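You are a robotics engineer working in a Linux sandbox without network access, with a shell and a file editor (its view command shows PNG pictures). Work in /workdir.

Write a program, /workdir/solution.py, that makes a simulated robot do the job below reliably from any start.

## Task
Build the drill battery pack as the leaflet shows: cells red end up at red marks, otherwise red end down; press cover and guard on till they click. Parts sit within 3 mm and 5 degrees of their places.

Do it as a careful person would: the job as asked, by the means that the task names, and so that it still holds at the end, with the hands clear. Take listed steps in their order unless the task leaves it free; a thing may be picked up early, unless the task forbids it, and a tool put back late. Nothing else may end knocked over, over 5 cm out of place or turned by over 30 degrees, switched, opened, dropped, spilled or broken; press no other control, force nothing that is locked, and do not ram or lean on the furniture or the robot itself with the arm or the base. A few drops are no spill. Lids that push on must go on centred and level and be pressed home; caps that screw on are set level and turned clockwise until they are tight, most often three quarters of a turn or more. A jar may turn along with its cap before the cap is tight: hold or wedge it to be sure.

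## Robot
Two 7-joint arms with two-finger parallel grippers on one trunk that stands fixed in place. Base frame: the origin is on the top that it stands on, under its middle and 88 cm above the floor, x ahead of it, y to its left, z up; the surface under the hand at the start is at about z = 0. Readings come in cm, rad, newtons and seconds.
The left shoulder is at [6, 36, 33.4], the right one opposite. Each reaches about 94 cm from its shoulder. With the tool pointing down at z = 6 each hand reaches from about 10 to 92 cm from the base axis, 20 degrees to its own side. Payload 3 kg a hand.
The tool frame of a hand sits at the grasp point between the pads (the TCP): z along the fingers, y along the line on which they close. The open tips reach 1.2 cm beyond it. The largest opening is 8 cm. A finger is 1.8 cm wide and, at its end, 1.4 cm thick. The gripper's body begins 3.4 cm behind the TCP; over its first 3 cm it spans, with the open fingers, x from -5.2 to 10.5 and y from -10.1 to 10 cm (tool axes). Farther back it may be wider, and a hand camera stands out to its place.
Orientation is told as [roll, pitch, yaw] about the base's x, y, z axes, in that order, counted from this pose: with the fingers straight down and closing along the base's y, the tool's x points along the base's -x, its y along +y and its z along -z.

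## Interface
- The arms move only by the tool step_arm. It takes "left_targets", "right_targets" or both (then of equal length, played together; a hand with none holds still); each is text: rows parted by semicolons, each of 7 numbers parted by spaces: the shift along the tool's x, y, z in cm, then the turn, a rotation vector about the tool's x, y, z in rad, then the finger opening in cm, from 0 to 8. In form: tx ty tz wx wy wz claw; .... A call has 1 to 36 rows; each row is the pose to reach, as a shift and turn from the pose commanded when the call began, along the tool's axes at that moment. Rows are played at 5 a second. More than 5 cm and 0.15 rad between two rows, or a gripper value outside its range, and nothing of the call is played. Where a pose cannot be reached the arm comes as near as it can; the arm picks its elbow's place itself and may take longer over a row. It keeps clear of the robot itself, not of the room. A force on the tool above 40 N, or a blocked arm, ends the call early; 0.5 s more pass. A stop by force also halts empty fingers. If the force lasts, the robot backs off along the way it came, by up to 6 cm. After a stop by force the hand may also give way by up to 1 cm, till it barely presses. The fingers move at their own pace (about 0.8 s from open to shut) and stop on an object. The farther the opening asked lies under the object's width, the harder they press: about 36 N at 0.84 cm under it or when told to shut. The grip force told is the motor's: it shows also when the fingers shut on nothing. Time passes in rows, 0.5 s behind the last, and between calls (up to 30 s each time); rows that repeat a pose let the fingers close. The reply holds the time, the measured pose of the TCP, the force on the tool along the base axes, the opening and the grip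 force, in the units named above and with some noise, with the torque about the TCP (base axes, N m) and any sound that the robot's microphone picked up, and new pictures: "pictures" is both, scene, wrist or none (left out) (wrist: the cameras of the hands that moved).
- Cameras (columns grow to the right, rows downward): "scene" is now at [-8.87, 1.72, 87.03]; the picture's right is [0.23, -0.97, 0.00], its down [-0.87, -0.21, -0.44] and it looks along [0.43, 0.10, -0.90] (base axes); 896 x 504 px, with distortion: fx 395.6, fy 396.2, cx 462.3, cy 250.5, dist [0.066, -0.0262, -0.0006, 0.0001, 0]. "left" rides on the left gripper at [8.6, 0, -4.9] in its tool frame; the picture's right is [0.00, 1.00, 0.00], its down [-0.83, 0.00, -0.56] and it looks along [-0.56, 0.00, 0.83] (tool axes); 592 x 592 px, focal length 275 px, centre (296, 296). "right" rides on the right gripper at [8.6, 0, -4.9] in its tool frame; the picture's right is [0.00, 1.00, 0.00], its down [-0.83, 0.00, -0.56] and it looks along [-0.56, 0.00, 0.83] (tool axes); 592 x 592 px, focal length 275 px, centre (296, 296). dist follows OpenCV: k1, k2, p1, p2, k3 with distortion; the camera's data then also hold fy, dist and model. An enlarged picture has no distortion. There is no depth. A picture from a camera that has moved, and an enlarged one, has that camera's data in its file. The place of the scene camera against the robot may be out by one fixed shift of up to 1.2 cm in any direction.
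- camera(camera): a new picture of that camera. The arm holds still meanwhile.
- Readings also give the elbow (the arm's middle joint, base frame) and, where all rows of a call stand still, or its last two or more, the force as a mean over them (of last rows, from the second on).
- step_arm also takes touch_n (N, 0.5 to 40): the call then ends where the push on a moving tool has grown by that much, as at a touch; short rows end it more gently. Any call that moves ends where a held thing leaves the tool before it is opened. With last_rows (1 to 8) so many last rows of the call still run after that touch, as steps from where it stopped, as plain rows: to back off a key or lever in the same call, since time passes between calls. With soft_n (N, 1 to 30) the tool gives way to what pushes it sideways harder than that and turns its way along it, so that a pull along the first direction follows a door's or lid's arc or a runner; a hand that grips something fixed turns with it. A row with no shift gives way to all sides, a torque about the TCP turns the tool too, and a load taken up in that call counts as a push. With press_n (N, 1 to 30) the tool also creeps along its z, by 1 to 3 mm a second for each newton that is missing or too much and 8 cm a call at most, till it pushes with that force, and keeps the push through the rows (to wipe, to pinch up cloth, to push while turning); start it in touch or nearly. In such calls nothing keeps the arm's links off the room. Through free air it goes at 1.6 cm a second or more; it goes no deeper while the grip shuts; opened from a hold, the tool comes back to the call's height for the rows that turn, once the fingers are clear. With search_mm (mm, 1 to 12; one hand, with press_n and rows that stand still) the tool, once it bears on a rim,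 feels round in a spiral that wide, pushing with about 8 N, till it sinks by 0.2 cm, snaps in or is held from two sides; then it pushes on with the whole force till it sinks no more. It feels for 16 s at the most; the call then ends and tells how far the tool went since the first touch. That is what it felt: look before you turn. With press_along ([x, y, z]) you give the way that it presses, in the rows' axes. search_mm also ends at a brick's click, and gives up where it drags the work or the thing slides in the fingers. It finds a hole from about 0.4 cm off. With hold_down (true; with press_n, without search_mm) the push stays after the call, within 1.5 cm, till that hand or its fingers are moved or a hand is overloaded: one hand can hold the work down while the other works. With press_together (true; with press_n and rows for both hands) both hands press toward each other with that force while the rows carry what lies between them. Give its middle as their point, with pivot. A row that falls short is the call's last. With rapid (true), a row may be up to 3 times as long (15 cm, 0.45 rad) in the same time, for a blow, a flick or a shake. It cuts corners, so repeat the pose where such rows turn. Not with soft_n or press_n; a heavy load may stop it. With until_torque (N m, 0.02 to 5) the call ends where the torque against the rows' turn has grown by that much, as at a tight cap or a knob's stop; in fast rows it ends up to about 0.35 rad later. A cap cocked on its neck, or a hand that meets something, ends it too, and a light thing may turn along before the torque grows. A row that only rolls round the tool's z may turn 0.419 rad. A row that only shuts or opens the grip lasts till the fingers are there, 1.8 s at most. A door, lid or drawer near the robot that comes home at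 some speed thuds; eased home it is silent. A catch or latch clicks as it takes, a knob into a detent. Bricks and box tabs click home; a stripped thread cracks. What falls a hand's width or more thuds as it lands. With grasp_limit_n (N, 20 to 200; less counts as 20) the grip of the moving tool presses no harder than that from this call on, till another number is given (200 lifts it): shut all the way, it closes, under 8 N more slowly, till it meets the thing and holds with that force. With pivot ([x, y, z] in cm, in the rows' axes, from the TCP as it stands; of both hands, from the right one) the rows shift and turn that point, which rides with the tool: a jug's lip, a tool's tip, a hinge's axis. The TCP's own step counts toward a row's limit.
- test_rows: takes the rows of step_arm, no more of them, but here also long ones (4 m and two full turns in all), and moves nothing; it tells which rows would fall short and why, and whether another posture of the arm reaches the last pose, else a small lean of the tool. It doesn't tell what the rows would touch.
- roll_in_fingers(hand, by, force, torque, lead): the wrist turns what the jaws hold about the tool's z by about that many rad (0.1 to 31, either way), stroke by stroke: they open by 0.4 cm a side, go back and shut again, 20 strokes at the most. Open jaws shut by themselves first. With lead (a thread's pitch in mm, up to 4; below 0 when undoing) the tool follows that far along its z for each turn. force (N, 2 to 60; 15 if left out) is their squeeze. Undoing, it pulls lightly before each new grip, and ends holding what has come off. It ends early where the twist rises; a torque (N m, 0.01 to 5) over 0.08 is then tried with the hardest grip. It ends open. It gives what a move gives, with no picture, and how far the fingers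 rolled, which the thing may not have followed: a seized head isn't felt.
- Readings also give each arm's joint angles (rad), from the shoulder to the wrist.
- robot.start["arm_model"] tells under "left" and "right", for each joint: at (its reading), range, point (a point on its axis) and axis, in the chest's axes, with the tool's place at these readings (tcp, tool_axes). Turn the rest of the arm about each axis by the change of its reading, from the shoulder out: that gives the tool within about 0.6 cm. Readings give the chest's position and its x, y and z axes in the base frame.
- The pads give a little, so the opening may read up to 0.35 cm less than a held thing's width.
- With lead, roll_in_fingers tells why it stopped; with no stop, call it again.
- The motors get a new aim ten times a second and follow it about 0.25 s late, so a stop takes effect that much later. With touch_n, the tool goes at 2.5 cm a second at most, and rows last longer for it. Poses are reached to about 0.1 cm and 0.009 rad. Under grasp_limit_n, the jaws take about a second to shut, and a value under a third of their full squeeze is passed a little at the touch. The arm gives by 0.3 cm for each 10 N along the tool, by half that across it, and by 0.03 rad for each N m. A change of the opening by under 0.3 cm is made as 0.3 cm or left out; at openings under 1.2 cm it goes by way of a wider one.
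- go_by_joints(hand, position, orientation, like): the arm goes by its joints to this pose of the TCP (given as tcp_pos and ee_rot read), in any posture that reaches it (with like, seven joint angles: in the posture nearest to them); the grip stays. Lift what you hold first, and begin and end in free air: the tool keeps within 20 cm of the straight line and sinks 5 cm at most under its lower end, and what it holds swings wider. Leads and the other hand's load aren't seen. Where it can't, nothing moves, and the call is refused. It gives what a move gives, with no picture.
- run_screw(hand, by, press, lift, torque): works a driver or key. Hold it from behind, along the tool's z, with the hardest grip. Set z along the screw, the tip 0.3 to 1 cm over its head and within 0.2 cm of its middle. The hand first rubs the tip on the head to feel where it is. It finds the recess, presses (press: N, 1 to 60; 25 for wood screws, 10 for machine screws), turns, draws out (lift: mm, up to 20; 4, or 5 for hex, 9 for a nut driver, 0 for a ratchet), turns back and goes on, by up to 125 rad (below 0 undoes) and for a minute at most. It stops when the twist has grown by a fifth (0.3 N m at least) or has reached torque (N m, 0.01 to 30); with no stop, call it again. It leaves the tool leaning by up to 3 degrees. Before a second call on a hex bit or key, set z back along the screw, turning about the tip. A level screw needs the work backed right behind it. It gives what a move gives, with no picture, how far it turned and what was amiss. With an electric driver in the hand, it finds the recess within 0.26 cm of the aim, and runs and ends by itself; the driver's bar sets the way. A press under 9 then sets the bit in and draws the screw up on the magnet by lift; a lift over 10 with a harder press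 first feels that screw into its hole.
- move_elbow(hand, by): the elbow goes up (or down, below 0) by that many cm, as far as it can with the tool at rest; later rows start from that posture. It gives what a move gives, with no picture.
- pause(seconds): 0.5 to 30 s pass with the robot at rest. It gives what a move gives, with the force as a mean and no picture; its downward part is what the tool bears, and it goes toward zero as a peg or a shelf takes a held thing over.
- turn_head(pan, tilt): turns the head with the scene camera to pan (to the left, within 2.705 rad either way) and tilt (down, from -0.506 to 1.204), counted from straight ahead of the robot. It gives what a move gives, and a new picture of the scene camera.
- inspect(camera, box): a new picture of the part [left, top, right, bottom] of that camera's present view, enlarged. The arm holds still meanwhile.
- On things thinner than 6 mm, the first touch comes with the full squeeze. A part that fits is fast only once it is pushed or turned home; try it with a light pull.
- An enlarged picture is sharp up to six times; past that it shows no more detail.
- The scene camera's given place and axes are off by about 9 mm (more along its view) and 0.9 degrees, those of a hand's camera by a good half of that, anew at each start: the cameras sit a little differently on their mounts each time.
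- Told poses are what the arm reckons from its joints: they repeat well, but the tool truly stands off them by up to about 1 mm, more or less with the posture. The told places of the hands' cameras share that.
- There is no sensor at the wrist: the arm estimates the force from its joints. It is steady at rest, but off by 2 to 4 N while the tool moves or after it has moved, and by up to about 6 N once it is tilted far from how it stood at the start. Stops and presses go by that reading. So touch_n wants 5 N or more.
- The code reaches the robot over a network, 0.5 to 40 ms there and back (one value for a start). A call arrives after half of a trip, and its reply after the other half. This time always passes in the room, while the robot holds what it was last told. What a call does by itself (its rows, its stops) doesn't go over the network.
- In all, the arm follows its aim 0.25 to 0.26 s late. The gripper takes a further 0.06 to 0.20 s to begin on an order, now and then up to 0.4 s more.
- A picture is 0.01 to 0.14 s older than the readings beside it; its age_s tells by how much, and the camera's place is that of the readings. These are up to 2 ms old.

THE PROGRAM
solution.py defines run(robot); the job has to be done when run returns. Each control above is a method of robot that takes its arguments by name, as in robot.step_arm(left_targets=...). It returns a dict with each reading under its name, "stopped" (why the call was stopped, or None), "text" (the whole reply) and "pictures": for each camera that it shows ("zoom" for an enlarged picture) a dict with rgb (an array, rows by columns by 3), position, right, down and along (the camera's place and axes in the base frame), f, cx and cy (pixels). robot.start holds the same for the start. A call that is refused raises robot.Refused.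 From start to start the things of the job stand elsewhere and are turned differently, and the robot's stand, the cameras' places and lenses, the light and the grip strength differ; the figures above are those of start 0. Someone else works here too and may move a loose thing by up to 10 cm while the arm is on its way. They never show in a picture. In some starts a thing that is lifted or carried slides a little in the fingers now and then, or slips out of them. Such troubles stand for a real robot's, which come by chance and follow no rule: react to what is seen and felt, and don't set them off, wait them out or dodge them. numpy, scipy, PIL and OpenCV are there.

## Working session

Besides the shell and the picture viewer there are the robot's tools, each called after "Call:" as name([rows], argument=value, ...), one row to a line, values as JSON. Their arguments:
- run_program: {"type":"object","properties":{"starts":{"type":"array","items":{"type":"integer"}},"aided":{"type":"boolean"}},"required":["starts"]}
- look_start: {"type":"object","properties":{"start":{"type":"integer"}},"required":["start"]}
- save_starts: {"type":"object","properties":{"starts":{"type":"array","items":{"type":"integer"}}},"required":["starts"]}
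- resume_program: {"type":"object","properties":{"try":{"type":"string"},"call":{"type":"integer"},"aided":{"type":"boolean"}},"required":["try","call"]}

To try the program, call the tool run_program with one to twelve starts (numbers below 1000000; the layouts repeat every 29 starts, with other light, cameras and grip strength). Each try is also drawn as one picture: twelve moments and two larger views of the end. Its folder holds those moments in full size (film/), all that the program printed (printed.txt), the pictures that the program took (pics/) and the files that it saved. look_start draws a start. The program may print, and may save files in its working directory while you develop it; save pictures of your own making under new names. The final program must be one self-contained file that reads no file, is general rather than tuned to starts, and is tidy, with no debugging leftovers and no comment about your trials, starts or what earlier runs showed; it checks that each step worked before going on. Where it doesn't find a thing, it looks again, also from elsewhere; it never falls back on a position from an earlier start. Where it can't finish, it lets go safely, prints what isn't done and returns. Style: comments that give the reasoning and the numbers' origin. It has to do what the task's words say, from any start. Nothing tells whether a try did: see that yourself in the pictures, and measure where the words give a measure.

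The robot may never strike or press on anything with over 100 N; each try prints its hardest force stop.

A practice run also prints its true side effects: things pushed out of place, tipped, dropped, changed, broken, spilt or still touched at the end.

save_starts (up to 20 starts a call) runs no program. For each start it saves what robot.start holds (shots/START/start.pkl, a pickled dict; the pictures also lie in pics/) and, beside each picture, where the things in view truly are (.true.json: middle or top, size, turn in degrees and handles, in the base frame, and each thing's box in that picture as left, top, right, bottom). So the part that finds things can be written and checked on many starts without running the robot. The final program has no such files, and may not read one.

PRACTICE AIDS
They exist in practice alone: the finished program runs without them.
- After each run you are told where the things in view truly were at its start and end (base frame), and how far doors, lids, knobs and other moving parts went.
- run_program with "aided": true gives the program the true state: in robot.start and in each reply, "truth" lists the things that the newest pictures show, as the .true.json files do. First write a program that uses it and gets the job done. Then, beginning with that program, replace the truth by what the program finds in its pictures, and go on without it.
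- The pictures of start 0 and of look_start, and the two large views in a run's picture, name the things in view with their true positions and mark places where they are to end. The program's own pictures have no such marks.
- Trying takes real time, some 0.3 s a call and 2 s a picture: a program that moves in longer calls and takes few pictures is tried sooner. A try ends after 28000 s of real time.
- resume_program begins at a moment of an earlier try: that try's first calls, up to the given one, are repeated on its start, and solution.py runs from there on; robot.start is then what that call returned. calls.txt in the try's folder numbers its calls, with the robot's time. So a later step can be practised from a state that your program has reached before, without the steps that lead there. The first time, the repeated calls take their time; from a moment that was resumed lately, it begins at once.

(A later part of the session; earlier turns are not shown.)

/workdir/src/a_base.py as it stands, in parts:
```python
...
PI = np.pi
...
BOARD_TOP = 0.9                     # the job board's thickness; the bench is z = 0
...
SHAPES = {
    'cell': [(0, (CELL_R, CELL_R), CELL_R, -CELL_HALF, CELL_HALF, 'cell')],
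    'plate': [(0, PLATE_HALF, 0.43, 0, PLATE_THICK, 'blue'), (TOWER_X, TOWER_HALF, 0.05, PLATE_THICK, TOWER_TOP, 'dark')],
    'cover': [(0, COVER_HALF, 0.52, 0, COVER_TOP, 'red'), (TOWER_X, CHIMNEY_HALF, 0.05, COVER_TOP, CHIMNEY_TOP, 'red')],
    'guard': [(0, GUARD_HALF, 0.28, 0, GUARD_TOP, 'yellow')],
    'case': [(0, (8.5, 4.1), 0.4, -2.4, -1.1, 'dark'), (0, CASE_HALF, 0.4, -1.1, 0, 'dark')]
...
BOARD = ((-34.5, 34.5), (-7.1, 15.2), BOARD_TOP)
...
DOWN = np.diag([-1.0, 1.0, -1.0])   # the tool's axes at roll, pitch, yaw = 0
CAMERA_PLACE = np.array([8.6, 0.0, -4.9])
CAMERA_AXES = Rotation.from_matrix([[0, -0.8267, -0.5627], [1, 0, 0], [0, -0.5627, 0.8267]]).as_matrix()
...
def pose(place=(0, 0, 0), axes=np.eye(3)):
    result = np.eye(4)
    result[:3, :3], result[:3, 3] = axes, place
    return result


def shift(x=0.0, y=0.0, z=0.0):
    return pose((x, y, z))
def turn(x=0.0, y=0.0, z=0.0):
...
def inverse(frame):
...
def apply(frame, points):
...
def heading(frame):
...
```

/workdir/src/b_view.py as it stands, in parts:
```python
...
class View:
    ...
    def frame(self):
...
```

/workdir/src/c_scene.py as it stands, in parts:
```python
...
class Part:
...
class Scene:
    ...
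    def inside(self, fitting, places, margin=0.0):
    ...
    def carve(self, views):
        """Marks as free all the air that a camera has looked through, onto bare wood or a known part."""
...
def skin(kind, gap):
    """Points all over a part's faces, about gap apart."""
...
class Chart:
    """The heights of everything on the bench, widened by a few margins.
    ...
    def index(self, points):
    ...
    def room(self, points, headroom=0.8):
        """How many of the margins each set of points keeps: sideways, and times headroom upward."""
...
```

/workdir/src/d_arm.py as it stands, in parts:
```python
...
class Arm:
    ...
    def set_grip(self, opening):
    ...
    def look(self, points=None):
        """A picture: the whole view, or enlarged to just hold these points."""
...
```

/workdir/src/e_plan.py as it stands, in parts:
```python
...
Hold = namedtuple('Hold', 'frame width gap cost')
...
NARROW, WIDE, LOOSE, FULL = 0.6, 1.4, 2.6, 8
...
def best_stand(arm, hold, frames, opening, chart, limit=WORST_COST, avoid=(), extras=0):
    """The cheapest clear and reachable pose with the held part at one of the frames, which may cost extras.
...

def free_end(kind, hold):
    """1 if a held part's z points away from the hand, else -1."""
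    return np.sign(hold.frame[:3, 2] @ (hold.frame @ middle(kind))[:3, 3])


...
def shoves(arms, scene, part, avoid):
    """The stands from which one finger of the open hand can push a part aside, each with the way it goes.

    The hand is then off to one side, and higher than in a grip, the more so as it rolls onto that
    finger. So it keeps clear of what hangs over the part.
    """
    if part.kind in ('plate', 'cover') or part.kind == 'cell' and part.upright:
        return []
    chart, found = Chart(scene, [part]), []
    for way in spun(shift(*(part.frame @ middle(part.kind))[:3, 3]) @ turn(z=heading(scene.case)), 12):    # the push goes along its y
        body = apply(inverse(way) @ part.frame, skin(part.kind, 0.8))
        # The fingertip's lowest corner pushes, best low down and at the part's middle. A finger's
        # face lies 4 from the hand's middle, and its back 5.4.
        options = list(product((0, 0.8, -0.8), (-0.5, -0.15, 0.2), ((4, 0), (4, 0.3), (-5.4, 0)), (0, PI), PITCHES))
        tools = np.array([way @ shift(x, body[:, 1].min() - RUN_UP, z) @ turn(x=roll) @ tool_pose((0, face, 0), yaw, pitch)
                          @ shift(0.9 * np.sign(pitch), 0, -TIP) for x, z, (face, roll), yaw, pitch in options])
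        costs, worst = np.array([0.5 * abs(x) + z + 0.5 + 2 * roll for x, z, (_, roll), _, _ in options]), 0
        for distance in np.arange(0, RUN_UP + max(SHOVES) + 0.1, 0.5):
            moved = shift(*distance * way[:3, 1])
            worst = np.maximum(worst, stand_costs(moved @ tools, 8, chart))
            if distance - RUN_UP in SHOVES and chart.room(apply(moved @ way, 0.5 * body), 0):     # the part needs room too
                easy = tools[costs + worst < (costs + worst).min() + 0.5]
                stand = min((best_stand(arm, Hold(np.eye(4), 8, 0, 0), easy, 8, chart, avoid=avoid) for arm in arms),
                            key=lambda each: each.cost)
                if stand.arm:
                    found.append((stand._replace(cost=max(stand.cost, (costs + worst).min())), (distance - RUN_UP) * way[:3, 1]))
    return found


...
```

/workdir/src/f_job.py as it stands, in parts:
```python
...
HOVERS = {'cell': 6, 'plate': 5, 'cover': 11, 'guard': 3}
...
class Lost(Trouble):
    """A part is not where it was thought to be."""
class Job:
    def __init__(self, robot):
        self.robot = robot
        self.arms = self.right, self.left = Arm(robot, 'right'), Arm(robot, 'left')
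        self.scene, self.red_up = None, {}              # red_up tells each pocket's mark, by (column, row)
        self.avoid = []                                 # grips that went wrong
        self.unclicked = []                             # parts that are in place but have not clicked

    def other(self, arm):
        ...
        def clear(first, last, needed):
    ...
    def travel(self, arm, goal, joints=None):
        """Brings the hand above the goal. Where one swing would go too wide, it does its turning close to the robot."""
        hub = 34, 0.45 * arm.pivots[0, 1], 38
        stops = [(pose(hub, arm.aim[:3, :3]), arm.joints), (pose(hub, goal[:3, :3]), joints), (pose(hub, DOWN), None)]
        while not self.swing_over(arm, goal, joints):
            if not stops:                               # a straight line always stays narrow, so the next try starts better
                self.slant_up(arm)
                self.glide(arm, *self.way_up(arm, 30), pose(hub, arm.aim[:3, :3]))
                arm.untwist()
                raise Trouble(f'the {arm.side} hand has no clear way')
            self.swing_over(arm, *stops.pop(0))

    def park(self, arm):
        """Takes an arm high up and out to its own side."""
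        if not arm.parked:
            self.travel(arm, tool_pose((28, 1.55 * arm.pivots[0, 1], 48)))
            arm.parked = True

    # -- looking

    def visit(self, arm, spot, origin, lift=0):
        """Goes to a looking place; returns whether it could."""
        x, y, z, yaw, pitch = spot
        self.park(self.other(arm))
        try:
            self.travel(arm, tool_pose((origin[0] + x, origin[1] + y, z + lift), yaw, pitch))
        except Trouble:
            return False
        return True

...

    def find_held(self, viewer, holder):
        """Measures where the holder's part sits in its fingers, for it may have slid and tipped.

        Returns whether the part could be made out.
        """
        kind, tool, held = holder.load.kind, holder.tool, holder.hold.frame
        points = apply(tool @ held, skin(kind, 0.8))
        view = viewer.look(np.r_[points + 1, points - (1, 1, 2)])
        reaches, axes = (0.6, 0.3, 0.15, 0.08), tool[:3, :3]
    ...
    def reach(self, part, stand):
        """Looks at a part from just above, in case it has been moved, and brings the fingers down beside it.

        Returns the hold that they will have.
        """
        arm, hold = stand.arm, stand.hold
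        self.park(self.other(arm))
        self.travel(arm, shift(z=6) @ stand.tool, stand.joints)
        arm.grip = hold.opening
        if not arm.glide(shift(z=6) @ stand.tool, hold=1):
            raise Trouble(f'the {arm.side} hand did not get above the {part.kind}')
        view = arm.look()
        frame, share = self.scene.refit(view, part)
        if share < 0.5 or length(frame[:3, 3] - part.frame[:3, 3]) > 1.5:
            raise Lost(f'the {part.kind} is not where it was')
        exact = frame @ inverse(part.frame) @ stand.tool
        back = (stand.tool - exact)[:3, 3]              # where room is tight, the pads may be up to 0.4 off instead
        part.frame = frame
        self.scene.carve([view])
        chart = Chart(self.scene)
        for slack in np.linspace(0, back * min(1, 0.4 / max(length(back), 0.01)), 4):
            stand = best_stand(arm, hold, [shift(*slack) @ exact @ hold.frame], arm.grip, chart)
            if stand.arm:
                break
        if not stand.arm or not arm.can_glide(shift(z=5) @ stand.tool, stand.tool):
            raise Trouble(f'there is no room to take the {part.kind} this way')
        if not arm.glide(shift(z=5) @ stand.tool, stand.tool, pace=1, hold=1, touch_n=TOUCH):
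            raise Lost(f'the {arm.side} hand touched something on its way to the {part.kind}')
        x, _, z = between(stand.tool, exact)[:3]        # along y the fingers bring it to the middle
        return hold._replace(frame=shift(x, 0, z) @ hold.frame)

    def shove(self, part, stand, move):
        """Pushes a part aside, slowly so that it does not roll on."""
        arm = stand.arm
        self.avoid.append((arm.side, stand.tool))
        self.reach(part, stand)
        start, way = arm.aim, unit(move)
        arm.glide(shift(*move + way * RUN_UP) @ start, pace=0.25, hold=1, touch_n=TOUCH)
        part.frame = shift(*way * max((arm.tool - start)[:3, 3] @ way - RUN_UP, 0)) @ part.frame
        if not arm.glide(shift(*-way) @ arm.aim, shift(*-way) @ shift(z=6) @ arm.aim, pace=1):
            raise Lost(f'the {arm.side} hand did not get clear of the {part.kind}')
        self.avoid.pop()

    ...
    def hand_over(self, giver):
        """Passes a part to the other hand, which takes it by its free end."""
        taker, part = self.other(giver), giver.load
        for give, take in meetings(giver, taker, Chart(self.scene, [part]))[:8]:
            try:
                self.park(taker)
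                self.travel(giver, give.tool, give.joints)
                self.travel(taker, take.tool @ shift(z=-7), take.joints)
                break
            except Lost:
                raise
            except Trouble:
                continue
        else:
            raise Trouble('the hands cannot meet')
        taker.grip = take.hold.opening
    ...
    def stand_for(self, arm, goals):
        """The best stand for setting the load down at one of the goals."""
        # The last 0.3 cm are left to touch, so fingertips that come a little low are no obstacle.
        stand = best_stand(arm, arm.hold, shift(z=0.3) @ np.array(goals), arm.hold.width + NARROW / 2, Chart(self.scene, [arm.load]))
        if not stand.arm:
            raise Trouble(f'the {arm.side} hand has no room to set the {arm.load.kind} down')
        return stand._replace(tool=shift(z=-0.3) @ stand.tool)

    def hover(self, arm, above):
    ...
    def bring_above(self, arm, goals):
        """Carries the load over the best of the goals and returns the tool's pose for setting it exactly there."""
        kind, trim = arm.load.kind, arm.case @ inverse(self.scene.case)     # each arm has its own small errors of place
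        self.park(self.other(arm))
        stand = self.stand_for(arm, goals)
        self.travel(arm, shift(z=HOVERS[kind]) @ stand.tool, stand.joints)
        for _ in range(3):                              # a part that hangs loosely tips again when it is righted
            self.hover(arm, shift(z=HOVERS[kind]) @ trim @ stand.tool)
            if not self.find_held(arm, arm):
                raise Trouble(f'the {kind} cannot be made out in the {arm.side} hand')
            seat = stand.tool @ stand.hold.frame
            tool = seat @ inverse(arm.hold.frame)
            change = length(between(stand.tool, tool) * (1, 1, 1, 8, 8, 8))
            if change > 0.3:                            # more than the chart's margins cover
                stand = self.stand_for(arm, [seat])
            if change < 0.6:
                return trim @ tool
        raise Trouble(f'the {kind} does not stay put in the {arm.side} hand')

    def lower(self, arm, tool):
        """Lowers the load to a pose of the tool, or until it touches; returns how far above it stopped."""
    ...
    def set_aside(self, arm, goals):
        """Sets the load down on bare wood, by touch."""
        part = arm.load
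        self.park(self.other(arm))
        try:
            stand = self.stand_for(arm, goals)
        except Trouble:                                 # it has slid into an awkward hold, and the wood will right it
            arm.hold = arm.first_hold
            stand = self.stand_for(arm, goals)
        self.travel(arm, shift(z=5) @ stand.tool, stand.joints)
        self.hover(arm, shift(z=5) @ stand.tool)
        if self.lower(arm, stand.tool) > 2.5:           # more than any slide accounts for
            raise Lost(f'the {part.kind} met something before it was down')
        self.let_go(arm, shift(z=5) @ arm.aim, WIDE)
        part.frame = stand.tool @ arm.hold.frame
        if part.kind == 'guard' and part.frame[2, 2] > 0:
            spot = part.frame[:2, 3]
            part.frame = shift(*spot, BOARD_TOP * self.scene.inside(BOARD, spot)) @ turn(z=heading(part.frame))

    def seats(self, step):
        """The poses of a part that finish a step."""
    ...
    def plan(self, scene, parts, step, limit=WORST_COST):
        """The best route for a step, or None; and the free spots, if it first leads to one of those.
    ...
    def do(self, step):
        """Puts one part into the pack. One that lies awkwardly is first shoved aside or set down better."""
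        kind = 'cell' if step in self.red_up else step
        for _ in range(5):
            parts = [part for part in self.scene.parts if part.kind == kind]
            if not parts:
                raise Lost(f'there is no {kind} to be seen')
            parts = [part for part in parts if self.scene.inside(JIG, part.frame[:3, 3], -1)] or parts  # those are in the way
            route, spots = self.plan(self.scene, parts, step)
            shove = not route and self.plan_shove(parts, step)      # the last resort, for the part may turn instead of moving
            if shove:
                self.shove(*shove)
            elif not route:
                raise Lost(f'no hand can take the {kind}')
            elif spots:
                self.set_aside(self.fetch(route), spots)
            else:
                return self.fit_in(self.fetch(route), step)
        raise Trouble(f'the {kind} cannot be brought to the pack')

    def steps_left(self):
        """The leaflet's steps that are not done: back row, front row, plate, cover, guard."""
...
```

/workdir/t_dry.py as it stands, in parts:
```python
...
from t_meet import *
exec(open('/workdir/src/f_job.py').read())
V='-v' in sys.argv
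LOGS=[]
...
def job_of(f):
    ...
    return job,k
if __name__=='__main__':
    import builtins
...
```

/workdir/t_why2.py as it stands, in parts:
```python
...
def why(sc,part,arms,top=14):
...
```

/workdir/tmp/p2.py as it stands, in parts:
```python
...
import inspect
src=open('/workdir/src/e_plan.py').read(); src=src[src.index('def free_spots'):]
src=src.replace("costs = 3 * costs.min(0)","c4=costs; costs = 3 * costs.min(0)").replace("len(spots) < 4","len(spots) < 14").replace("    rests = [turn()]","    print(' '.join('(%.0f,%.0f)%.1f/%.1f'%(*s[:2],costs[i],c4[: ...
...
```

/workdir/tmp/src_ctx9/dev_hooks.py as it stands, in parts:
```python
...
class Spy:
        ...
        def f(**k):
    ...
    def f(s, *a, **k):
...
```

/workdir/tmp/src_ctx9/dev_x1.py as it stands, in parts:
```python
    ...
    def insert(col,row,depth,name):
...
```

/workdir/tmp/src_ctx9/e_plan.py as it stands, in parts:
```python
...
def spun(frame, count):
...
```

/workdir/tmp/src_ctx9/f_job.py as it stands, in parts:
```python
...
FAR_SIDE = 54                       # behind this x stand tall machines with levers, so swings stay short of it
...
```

```bash
cd /workdir && python - <<'E'
p='src/e_plan.py'; s=open(p).read()
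s=s.replace('''def free_end(kind, hold):''','''def bare_stand(arms, tools, opening, chart, avoid=()):
    """The cheapest of these poses for either empty hand."""
    return min((best_stand(arm, Hold(np.eye(4), opening, 0, 0), tools, opening, chart, avoid=avoid) for arm in arms),
               key=lambda stand: stand.cost)


def free_end(kind, hold):''')
s=s.replace('''                easy = tools[costs + worst < (costs + worst).min() + 0.5]
                stand = min((best_stand(arm, Hold(np.eye(4), 8, 0, 0), easy, 8, chart, avoid=avoid) for arm in arms),
                            key=lambda each: each.cost)
''','''                stand = bare_stand(arms, tools[costs + worst < (costs + worst).min() + 0.5], 8, chart, avoid)
''')
open(p,'w').write(s)
p='src/f_job.py'; s=open(p).read()
s=s.replace('''        chart = Chart(self.scene)
        stand = min((best_stand(arm, Hold(np.eye(4), 0, 0, 0), spun(spot, 4), 0, chart) for arm in self.arms),
                    key=lambda each: each.cost)
''','''        stand = bare_stand(self.arms, spun(spot, 4), 0, Chart(self.scene))
''')
s=s.replace('''        """Brings the hand above the goal. Where one swing would go too wide, it does its turning close to the robot."""
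        hub = 34, 0.45 * arm.pivots[0, 1], 38
        stops = [(pose(hub, arm.aim[:3, :3]), arm.joints), (pose(hub, goal[:3, :3]), joints), (pose(hub, DOWN), None)]
''','''        """Brings the hand above the goal.

        Where one swing would go too wide, it does its turning close to the robot, and it comes and goes to
        places near the machines from the front.
        """
        hub = 34, 0.45 * arm.pivots[0, 1], 38
        before, after = ([(pose((36, tool[1, 3], 30), tool[:3, :3]), posture)] * int(tool[0, 3] > 40)
                         for tool, posture in ((arm.aim, arm.joints), (goal, joints)))
        stops = before + [(pose(hub, arm.aim[:3, :3]), arm.joints), (pose(hub, goal[:3, :3]), joints)] + after + [(pose(hub, DOWN), None)]
''')
s=s.replace('''    def find_held(self, viewer, holder):''','''    def look_down_on(self, part):
        """Looks at a part from high above it, which shows best how much room there is round it."""
        x, y = part.frame[:2, 3]
        eyes = spun(shift(min(x, FAR_SIDE - 8), y, 44) @ turn(x=PI), 8)
        stand = bare_stand(self.arms, eyes @ inverse(pose(CAMERA_PLACE, CAMERA_AXES)), 8, Chart(self.scene))
        if stand.arm:
            self.bring(stand)
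            self.scene.carve([stand.arm.look()])

    def find_held(self, viewer, holder):''')
s=s.replace('''    # -- looking
''','''    def bring(self, stand, rise=0):
        """Brings a hand above its stand, by this much at least, with the other one out of the way."""
        self.park(self.other(stand.arm))
        self.travel(stand.arm, shift(z=rise) @ stand.tool, stand.joints)

    # -- looking
''')
s=s.replace('''        arm, hold = stand.arm, stand.hold
        self.park(self.other(arm))
        self.travel(arm, shift(z=6) @ stand.tool, stand.joints)
''','''        arm, hold = stand.arm, stand.hold
        self.bring(stand, 6)
''')
s=s.replace('''                self.park(taker)
                self.travel(giver, give.tool, give.joints)
''','''                self.bring(give)
''')
s=s.replace('''        self.park(self.other(arm))
        stand = self.stand_for(arm, goals)
        self.travel(arm, shift(z=HOVERS[kind]) @ stand.tool, stand.joints)
''','''        stand = self.stand_for(arm, goals)
        self.bring(stand, HOVERS[kind])
''')
s=s.replace('''        part = arm.load
        self.park(self.other(arm))
        try:
            stand = self.stand_for(arm, goals)
''','''        part = arm.load
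        try:
            stand = self.stand_for(arm, goals)
''')
s=s.replace('''        self.travel(arm, shift(z=5) @ stand.tool, stand.joints)
        self.hover(arm, shift(z=5) @ stand.tool)
        if self.lower(arm, stand.tool) > 2.5:           # more than any slide accounts for
            raise Lost(f'the {part.kind} met something before it was down')
''','''        self.avoid.append((arm.side, stand.tool))
        self.bring(stand, 5)
        self.hover(arm, shift(z=5) @ stand.tool)
        if self.lower(arm, stand.tool) > 2.5:           # more than any slide accounts for
            raise Lost(f'the {part.kind} met something before it was down')
        self.avoid.pop()
''')
s=s.replace('''        stand = best_stand(arm, arm.hold, shift(z=0.3) @ np.array(goals), arm.hold.width + NARROW / 2, Chart(self.scene, [arm.load]))
''','''        stand = best_stand(arm, arm.hold, shift(z=0.3) @ np.array(goals), arm.hold.width + NARROW / 2,
                           Chart(self.scene, [arm.load]), avoid=self.avoid)
''')
s=s.replace('''        self.park(self.other(arm))
        self.travel(arm, stand.tool, stand.joints)
        arm.set_grip(0)
''','''        self.bring(stand)
        arm.set_grip(0)
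''')
s=s.replace('''            route, spots = self.plan(self.scene, parts, step)
            shove =''','''            route, spots = self.plan(self.scene, parts, step)
            for part in parts:
                if not route:
                    self.look_down_on(part)
                    route, spots = self.plan(self.scene, [part], step)
            shove =''')
s=s.replace("self.avoid = []                                 # grips that went wrong","self.avoid = []                                 # the stands at which something went wrong")
open(p,'w').write(s)
E
grep -n "park(" src/f_job.py; timeout 550 python t_dry.py runs/041_start257/state039.pkl runs/041_start258/state083.pkl
```

```text
136:    def park(self, arm):
144:        self.park(self.other(stand.arm))
152:        self.park(self.other(arm))
395:        self.park(giver)
655:            self.park(arm)
runs/041_start257/state039.pkl 25 The pack is built. 74s hubs 8
runs/041_start258/state083.pkl 26 The pack is built. 76s hubs 10
```

```bash
cd /workdir && cat > t_mc.py <<'E'
# Monte-Carlo: a part moved by up to 10 cm; can the step still be done (dry run)? t_mc.py seed seconds [kinds]
from t_dry import *
import builtins
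seed=int(sys.argv[1]); rng=np.random.default_rng(seed); T=time.time()+float(sys.argv[2]); kinds=sys.argv[3].split(',') if len(sys.argv)>3 else ['cell','cell','plate','cover','guard']
files=[f for f in sorted(glob.glob('runs/0[34][189]_*/state0*.pkl')) if int(f[5:8])>=38 and int(f[-7:-4])<48]
Job.look_down_on=lambda s,p: None
def case(f,kind,sub):
    rng=np.random.default_rng(sub)
    job,k=job_of(f); sc=job.scene
    P=sc.places; sc.others[(P[...,0]<10)&(abs(P[...,1])<24)&(sc.others>20)]=0
    steps=job.steps_left(); cells=[p for p in sc.parts if p.kind=='cell']; rng.shuffle(cells)
    n=int(rng.integers(0,10)) if kind=='cell' else steps.index(kind)
    for st in steps[:n]:
        kd='cell' if st in job.red_up else st
        p=cells.pop() if kd=='cell' else [q for q in sc.parts if q.kind==kd][0]
        sc.parts.remove(p); sc.packed[st]=Part(kd,job.seats(st)[0])
    part=cells[0] if kind=='cell' else [q for q in sc.parts if q.kind==kind][0]
    ch=Chart(sc,[part]); old=part.frame
    for _ in range(50):
        a,d=rng.uniform(0,2*PI),rng.uniform(4,10); xy=old[:2,3]+d*np.array([np.cos(a),np.sin(a)])
        R=old.copy(); R[:3,3]=0
        if kind!='cell': R=turn(z=heading(old))
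        R=turn(z=rng.uniform(-.5,.5))@R
        pts=apply(shift(*xy)@R,skin(kind,.5)); z=BOARD_TOP*sc.inside(BOARD,pts).any()-pts[:,2].min()
        fr=shift(*xy,z)@R
        if ch.room(apply(fr,skin(kind,.5))+(0,0,.2),0)>=3: break
    else: return
    part.frame=fr
    others=[p for p in sc.parts if p.kind==kind and p is not part]
    for p in others: p.kind='cell '; SHAPES['cell ']=SHAPES['cell']
    LOGS.clear(); t0=time.time(); ok=True; C=[]
    fe0=Job.fetch; job.fetch=lambda r:(C.append(round(float(r.cost),1)),fe0(job,r))[1]
    sh0=Job.shove; job.shove=lambda *a:(C.append('shove'),sh0(job,*a))[1]
    try: job.do(steps[n])
    except Trouble as e: ok=False
    print('OK  ' if ok else 'FAIL',f[5:17],kind,sub,'n',n,old[:2,3].round(1),'->',fr[:3,3].round(1),'up' if part.upright else '','h%.0f'%np.degrees(heading(fr)),C,'%.0fs'%(time.time()-t0),LOGS[:1] if not ok else '',flush=True)
if __name__=='__main__':
    while time.time()<T: case(files[rng.integers(len(files))],kinds[rng.integers(len(kinds))],int(rng.integers(1e6)))
E
(python t_mc.py 1 480 cell,cell,plate,cover > tmp/mc1.txt 2>&1 & python t_mc.py 2 480 plate,cover,guard > tmp/mc2.txt 2>&1; wait); cat tmp/mc1.txt tmp/mc2.txt | cut -c1-4 | sort | uniq -c; grep -hv ^OK tmp/mc1.txt tmp/mc2.txt | cut -c1-200
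```

```text
      8 FAIL
    251 OK  
FAIL 038_start180 cell 865588 n 3 [37.9 17.4] -> [43.6 10.8  3.1] up h-22 [] 3s ['  TROUBLE no hand can take the cell from [15.7 -7.2  3.4] to [27.8 10.4 13.1] z[-0.25 -0.   -0.97] x[-0.97 -0.    0.25
FAIL 039_start199 cell 980737 n 6 [36.7 48.6] -> [42.7 52.2  2.2] up h35 [] 2s ['  TROUBLE no hand can take the cell from [34.  -1.4 32. ] to [29.8 12.9 10.9] z[-0.  0. -1.] x[-0. -1.  0.] [ 1.1  0.2 
FAIL 038_start186 cell 969925 n 1 [41.9 16.5] -> [45.5  7.9  2.2] up h69 [] 2s ['  TROUBLE no hand can take the cell from [46.4 35.1  3.7] to [25.7 15.6 11. ] z[-0.   -0.25 -0.97] x[-0.   -0.97  0.25]
FAIL 039_start197 plate 292968 n 10 [ 20.  -11.2] -> [15.4 -7.9  0.9] up h-113 [] 6s ['  TROUBLE no hand can take the plate from [46.4 35.1  3.7] to [25.7 15.6 11. ] z[-0.   -0.25 -0.97] x[-0.   -0.97
FAIL 039_start199 plate 144002 n 10 [ 21.3 -11.4] -> [14.1 -8.5  0.9] up h-125 [] 4s ['  TROUBLE no hand can take the plate from [43.9 42.2  4.6] to [25.7 10.4 11. ] z[-0.    0.25 -0.97] x[-0.    0.97
FAIL 039_start210 plate 63625 n 10 [ 20.3 -15. ] -> [ 13.9 -15.9   0.9] up h-178 [] 5s ['  TROUBLE no hand can take the plate from [ 35.9 -14.5   7.4] to [27.8 10.4 19.6] z[ 0.  0. -1.] x[1. 0. 0.] [ 
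FAIL 038_start179 cell 964461 n 9 [41.  16.9] -> [45.  19.1  2.2] up h8 [] 3s ['  TROUBLE no hand can take the cell from [24.5 26.1  4.6] to [29.8 10.7 11. ] z[-0.   -0.25 -0.97] x[-0.   -0.97  0.25] 
FAIL 039_start218 guard 422784 n 12 [22.8 27.6] -> [16.7 30.4  0. ] up h-65 [] 166s ['  TROUBLE no hand can take the guard from [ 39.6 -15.9   7.5] to [27.7 10.4 19.8] z[ 0.   -0.25 -0.97] x[ 0.   -0.
```

```bash
cd /workdir && cat > tmp/mcw.py <<'E'
import sys; sys.path.insert(0,'/workdir')
args=sys.argv[1:]; sys.argv=['x','0','0']
import t_mc; from t_mc import *
import t_why2
def do(s,step):
    kind='cell' if step in s.red_up else step; part=[p for p in s.scene.parts if p.kind==kind][0]
    print(step, s.red_up.get(step), part.frame[:3,2].round(1)); t_why2.why(s.scene,part,s.arms,top=7)
Job.do=do
for a in args:
    run,kind,sub=a.split(':'); case([f for f in files if run in f][0],kind,int(sub))
E
python tmp/mcw.py 038_start180:cell:865588 039_start199:cell:980737 038_start186:cell:969925 038_start179:cell:964461 039_start197:plate:292968 039_start210:plate:63625 | cut -c1-230
```

```text
(1, 1) True [0. 0. 1.]
31.4 hold 0.8+0.0 gap 1.4 [43.6 10.8  4.7] z [ 0.4  -0.16 -0.9 ] x [ 0.8 -0.3  0.4] fing 2 {'cam': 0, 'box': 5, 'flange': 5, 'body': 3} r crowd 0.0 strain 0.1 link 3 | l crowd 0.0 strain 2.1 link 5
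31.4 hold 0.8+0.0 gap 1.4 [43.6 10.8  4.7] z [ 0.43 -0.05 -0.9 ] x [ 0.9 -0.1  0.4] fing 2 {'cam': 0, 'box': 5, 'flange': 5, 'body': 4} r crowd 0.0 strain 0.2 link 4 | l crowd 0.0 strain 0.7 link 5
31.4 hold 0.8+0.0 gap 1.4 [43.6 10.8  4.7] z [ 0.43  0.06 -0.9 ] x [0.9 0.1 0.4] fing 2 {'cam': 0, 'box': 5, 'flange': 5, 'body': 4} r crowd 0.0 strain 0.2 link 4 | l crowd 0.0 strain 0.4 link 5
32.3 hold 1.7+0.0 gap 1.4 [43.6 10.8  4.8] z [ 0.56 -0.23 -0.8 ] x [ 0.7 -0.3  0.6] fing 2 {'cam': 0, 'box': 5, 'flange': 5, 'body': 3} r crowd 0.0 strain 0.2 link 5 | l crowd 0.0 strain None link None
32.3 hold 1.7+0.0 gap 1.4 [43.6 10.8  4.8] z [ 0.6  -0.07 -0.8 ] x [ 0.8 -0.1  0.6] fing 2 {'cam': 0, 'box': 5, 'flange': 5, 'body': 4} r crowd 0.0 strain 0.3 link 5 | l crowd 0.0 strain None link None
32.3 hold 1.7+0.0 gap 1.4 [43.6 10.8  4.8] z [ 0.6   0.08 -0.8 ] x [0.8 0.1 0.6] fing 2 {'cam': 0, 'box': 5, 'flange': 5, 'body': 4} r crowd 0.0 strain 0.6 link 5 | l crowd 0.0 strain 1.3 link 5
32.3 hold 1.7+0.0 gap 1.4 [43.6 10.8  4.8] z [ 0.56  0.24 -0.8 ] x [0.7 0.3 0.6] fing 2 {'cam': 0, 'box': 5, 'flange': 5, 'body': 3} r crowd 0.0 strain 0.5 link 5 | l crowd 0.0 strain 1.0 link 4
OK   038_start180 cell 865588 n 3 [37.9 17.4] -> [43.6 10.8  3.1] up h-22 [] 0s 
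(-1, -1) False [0. 0. 1.]
30.9 hold 0.2+0.0 gap 1.4 [42.7 52.2  3.7] z [ 0.24 -0.04 -0.97] x [ 1.  -0.2  0.2] fing 2 {'cam': 1, 'box': 2, 'flange': 0, 'body': 4} r crowd 0.1 strain None link None | l crowd 0.0 strain 0.2 link 0
34.8 hold 3.2+0.0 gap 0.6 [42.7 52.2  3.7] z [ 0.24 -0.04 -0.97] x [ 1.  -0.2  0.2] fing 1 {'cam': 1, 'box': 2, 'flange': 0, 'body': 4} r crowd 0.1 strain None link None | l crowd 0.0 strain 0.2 link 0
40.1 hold 0.0+0.0 gap 1.4 [42.7 52.2  3.6] z [-0. -0. -1.] x [-1.  -0.1  0. ] fing 3 {'cam': 1, 'box': 0, 'flange': 0, 'body': 2} r crowd 0.0 strain None link None | l crowd 0.0 strain 0.0 link 0
40.6 hold 0.0+0.0 gap 1.4 [42.7 52.2  3.6] z [-0. -0. -1.] x [ 1.  -0.2 -0. ] fing 2 {'cam': 2, 'box': 4, 'flange': 0, 'body': 0} r crowd 0.0 strain None link None | l crowd 0.0 strain 0.4 link 0
41.4 hold 0.8+0.0 gap 1.4 [42.7 52.2  3.8] z [ 0.36  0.25 -0.9 ] x [0.7 0.5 0.4] fing 2 {'cam': 2, 'box': 5, 'flange': 0, 'body': 0} r crowd 0.2 strain None link None | l crowd 0.2 strain None link None
41.8 hold 1.7+0.0 gap 1.4 [42.7 52.2  3.9] z [ 0.6   0.05 -0.8 ] x [0.8 0.1 0.6] fing 3 {'cam': 4, 'box': 1, 'flange': 0, 'body': 0} r crowd 26.7 strain None link None | l crowd 5.2 strain None link None
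42.3 hold 1.7+0.0 gap 1.4 [42.7 52.2  3.9] z [ 0.5   0.35 -0.8 ] x [0.7 0.5 0.6] fing 2 {'cam': 4, 'box': 5, 'flange': 0, 'body': 0} r crowd 4.8 strain None link None | l crowd 7.3 strain None link None
OK   039_start199 cell 980737 n 6 [36.7 48.6] -> [42.7 52.2  2.2] up h35 [] 0s 
(-1, 1) True [ 0. -0.  1.]
31.4 hold 0.8+0.0 gap 1.4 [45.5  7.9  3.8] z [ 0.43  0.07 -0.9 ] x [0.9 0.1 0.4] fing 2 {'cam': 0, 'box': 5, 'flange': 2, 'body': 4} r crowd 0.0 strain 0.3 link 1 | l crowd 0.0 strain 0.5 link 0
32.3 hold 1.7+0.0 gap 1.4 [45.5  7.9  3.9] z [ 0.6   0.09 -0.8 ] x [0.8 0.1 0.6] fing 2 {'cam': 0, 'box': 5, 'flange': 5, 'body': 2} r crowd 0.0 strain 0.8 link 4 | l crowd 0.0 strain 0.8 link 4
35.3 hold 3.8+0.0 gap 0.6 [45.5  7.9  3.8] z [ 0.43  0.07 -0.9 ] x [0.9 0.1 0.4] fing 1 {'cam': 0, 'box': 5, 'flange': 2, 'body': 4} r crowd 0.0 strain 0.3 link 1 | l crowd 0.0 strain 0.5 link 0
36.2 hold 4.7+0.0 gap 0.6 [45.5  7.9  3.9] z [ 0.6   0.09 -0.8 ] x [0.8 0.1 0.6] fing 1 {'cam': 0, 'box': 5, 'flange': 5, 'body': 2} r crowd 0.0 strain 0.8 link 4 | l crowd 0.0 strain 0.8 link 4
40.9 hold 0.2+0.0 gap 1.4 [45.5  7.9  3.7] z [ 0.24  0.04 -0.97] x [1.  0.1 0.2] fing 2 {'cam': 0, 'box': 5, 'flange': 0, 'body': 2} r crowd 0.0 strain 0.0 link 0 | l crowd 0.0 strain 0.2 link 0
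44.8 hold 3.2+0.0 gap 0.6 [45.5  7.9  3.7] z [ 0.24  0.04 -0.97] x [1.  0.1 0.2] fing 1 {'cam': 0, 'box': 5, 'flange': 0, 'body': 2} r crowd 0.0 strain 0.0 link 0 | l crowd 0.0 strain 0.2 link 0
50.6 hold 0.0+0.0 gap 1.4 [45.5  7.9  3.6] z [-0.  0. -1.] x [-1.   0.1  0. ] fing 2 {'cam': 5, 'box': 0, 'flange': 0, 'body': 0} r crowd 0.0 strain 0.0 link 0 | l crowd 0.0 strain 0.0 link 0
OK   038_start186 cell 969925 n 1 [41.9 16.5] -> [45.5  7.9  2.2] up h69 [] 0s 
(2, -1) True [-0.  0.  1.]
29.7 hold 1.7+0.0 gap 1.4 [45.  19.1  3.9] z [ 0.23 -0.56 -0.8 ] x [ 0.3 -0.7  0.6] fing 0 {'cam': 1, 'box': 5, 'flange': 5, 'body': 1} r crowd 0.0 strain 0.0 link 3 | l crowd 0.0 strain 2.4 link 3
31.4 hold 0.8+0.0 gap 1.4 [45.  19.1  3.8] z [ 0.35 -0.26 -0.9 ] x [ 0.7 -0.5  0.4] fing 2 {'cam': 0, 'box': 5, 'flange': 4, 'body': 4} r crowd 0.0 strain 0.1 link 1 | l crowd 0.0 strain 9.1 link 3
31.4 hold 0.8+0.0 gap 1.4 [45.  19.1  3.8] z [ 0.4  -0.17 -0.9 ] x [ 0.8 -0.3  0.4] fing 2 {'cam': 0, 'box': 5, 'flange': 4, 'body': 4} r crowd 0.0 strain 0.1 link 2 | l crowd 0.0 strain None link None
32.3 hold 1.7+0.0 gap 1.4 [45.  19.1  3.9] z [ 0.48 -0.37 -0.8 ] x [ 0.6 -0.5  0.6] fing 2 {'cam': 0, 'box': 5, 'flange': 5, 'body': 4} r crowd 0.0 strain 0.1 link 5 | l crowd 1.0 strain None link None
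32.3 hold 1.7+0.0 gap 1.4 [45.  19.1  3.9] z [ 0.56 -0.23 -0.8 ] x [ 0.7 -0.3  0.6] fing 2 {'cam': 0, 'box': 5, 'flange': 5, 'body': 4} r crowd 0.0 strain 0.1 link 5 | l crowd 1.8 strain None link None
32.7 hold 4.7+0.0 gap 0.6 [45.  19.1  3.9] z [ 0.23 -0.56 -0.8 ] x [ 0.3 -0.7  0.6] fing 0 {'cam': 1, 'box': 5, 'flange': 5, 'body': 1} r crowd 0.0 strain 0.0 link 3 | l crowd 0.0 strain 2.4 link 3
35.3 hold 3.8+0.0 gap 0.6 [45.  19.1  3.8] z [ 0.27 -0.35 -0.9 ] x [ 0.6 -0.7  0.4] fing 1 {'cam': 0, 'box': 5, 'flange': 4, 'body': 3} r crowd 0.0 strain 0.0 link 0 | l crowd 0.0 strain 3.7 link 2
OK   038_start179 cell 964461 n 9 [41.  16.9] -> [45.  19.1  2.2] up h8 [] 0s 
plate None [0. 0. 1.]
30.1 hold 0.0+0.0 gap 1.4 [ 14.4 -10.3   3.4] z [ 0.  0. -1.] x [0.4 0.9 0. ] fing 3 {'cam': 5, 'box': 5, 'flange': 4, 'body': 0} r crowd 11.2 strain 2.2 link 0 | l crowd 0.0 strain 0.0 link 3
30.6 hold 0.0+0.0 gap 1.4 [ 14.4 -10.3   3.4] z [ 0.  0. -1.] x [-0.9  0.4  0. ] fing 2 {'cam': 3, 'box': 5, 'flange': 4, 'body': 0} r crowd 11.2 strain 2.2 link 0 | l crowd 0.0 strain 0.0 link 4
30.6 hold 0.0+0.0 gap 1.4 [ 14.4 -10.3   3.4] z [ 0.  0. -1.] x [ 0.9 -0.4  0. ] fing 2 {'cam': 5, 'box': 5, 'flange': 4, 'body': 0} r crowd 11.2 strain 2.2 link 0 | l crowd 0.0 strain 0.0 link 3
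30.9 hold 0.2+0.0 gap 1.4 [ 14.4 -10.3   3.4] z [ 0.1   0.23 -0.97] x [0.4 0.9 0.2] fing 2 {'cam': 5, 'box': 4, 'flange': 0, 'body': 3} r crowd 45.4 strain None link None | l crowd 6.7 strain 0.1 link 0
30.9 hold 0.2+0.0 gap 1.4 [ 14.4 -10.3   3.4] z [-0.23  0.1  -0.97] x [-0.9  0.4  0.2] fing 2 {'cam': 5, 'box': 4, 'flange': 3, 'body': 0} r crowd 10.9 strain 1.9 link 0 | l crowd 0.0 strain 0.0 link 5
30.9 hold 0.2+0.0 gap 1.4 [ 14.4 -10.3   3.4] z [-0.1  -0.23 -0.97] x [-0.4 -0.9  0.2] fing 2 {'cam': 2, 'box': 4, 'flange': 5, 'body': 0} r crowd 0.0 strain 2.0 link 0 | l crowd 0.0 strain 0.2 link 1
30.9 hold 0.2+0.0 gap 1.4 [ 14.4 -10.3   3.4] z [ 0.23 -0.1  -0.97] x [ 0.9 -0.4  0.2] fing 2 {'cam': 5, 'box': 4, 'flange': 3, 'body': 0} r crowd 7.5 strain 2.0 link 0 | l crowd 0.0 strain 0.1 link 3
OK   039_start197 plate 292968 n 10 [ 20.  -11.2] -> [15.4 -7.9  0.9] up h-113 [] 0s 
plate None [0. 0. 1.]
31.1 hold 0.5+0.0 gap 1.4 [ 11.3 -16.    3.4] z [-0.34 -0.01 -0.94] x [ 0.9  0.  -0.3] fing 2 {'cam': 5, 'box': 5, 'flange': 2, 'body': 0} r crowd 30.7 strain None link None | l crowd 8.9 strain 0.2 link 4
31.4 hold 0.8+0.0 gap 1.4 [ 11.3 -16.    3.4] z [-0.43 -0.02 -0.9 ] x [ 0.9  0.  -0.4] fing 2 {'cam': 5, 'box': 5, 'flange': 3, 'body': 0} r crowd 22.9 strain 6.3 link 0 | l crowd 7.2 strain 0.2 link 4
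31.7 hold 1.1+0.0 gap 1.4 [ 11.3 -16.    3.4] z [-0.51 -0.02 -0.86] x [ 0.9  0.  -0.5] fing 2 {'cam': 4, 'box': 5, 'flange': 4, 'body': 0} r crowd 17.4 strain 4.4 link 0 | l crowd 6.4 strain 0.2 link 4
32.3 hold 1.7+0.0 gap 1.4 [ 11.3 -16.    3.4] z [-0.6  -0.02 -0.8 ] x [-0.8 -0.   0.6] fing 2 {'cam': 4, 'box': 5, 'flange': 5, 'body': 0} r crowd 10.6 strain 3.0 link 0 | l crowd 5.1 strain 0.4 link 3
32.9 hold 2.2+0.0 gap 1.4 [ 11.3 -16.    3.4] z [-0.68 -0.03 -0.73] x [-0.7 -0.   0.7] fing 2 {'cam': 5, 'box': 5, 'flange': 5, 'body': 0} r crowd 6.3 strain 1.9 link 0 | l crowd 4.2 strain 0.4 link 3
36.2 hold 4.7+0.0 gap 0.6 [ 11.3 -16.    3.4] z [-0.6  -0.02 -0.8 ] x [-0.8 -0.   0.6] fing 1 {'cam': 4, 'box': 5, 'flange': 5, 'body': 0} r crowd 10.6 strain 3.0 link 0 | l crowd 5.1 strain 0.4 link 3
40.1 hold 0.0+0.0 gap 1.4 [ 11.3 -16.    3.4] z [ 0.  0. -1.] x [-0.  1.  0.] fing 3 {'cam': 5, 'box': 5, 'flange': 0, 'body': 0} r crowd 57.2 strain None link None | l crowd 16.2 strain 0.1 link 3
OK   039_start210 plate 63625 n 10 [ 20.3 -15. ] -> [ 13.9 -15.9   0.9] up h-178 [] 0s 
```

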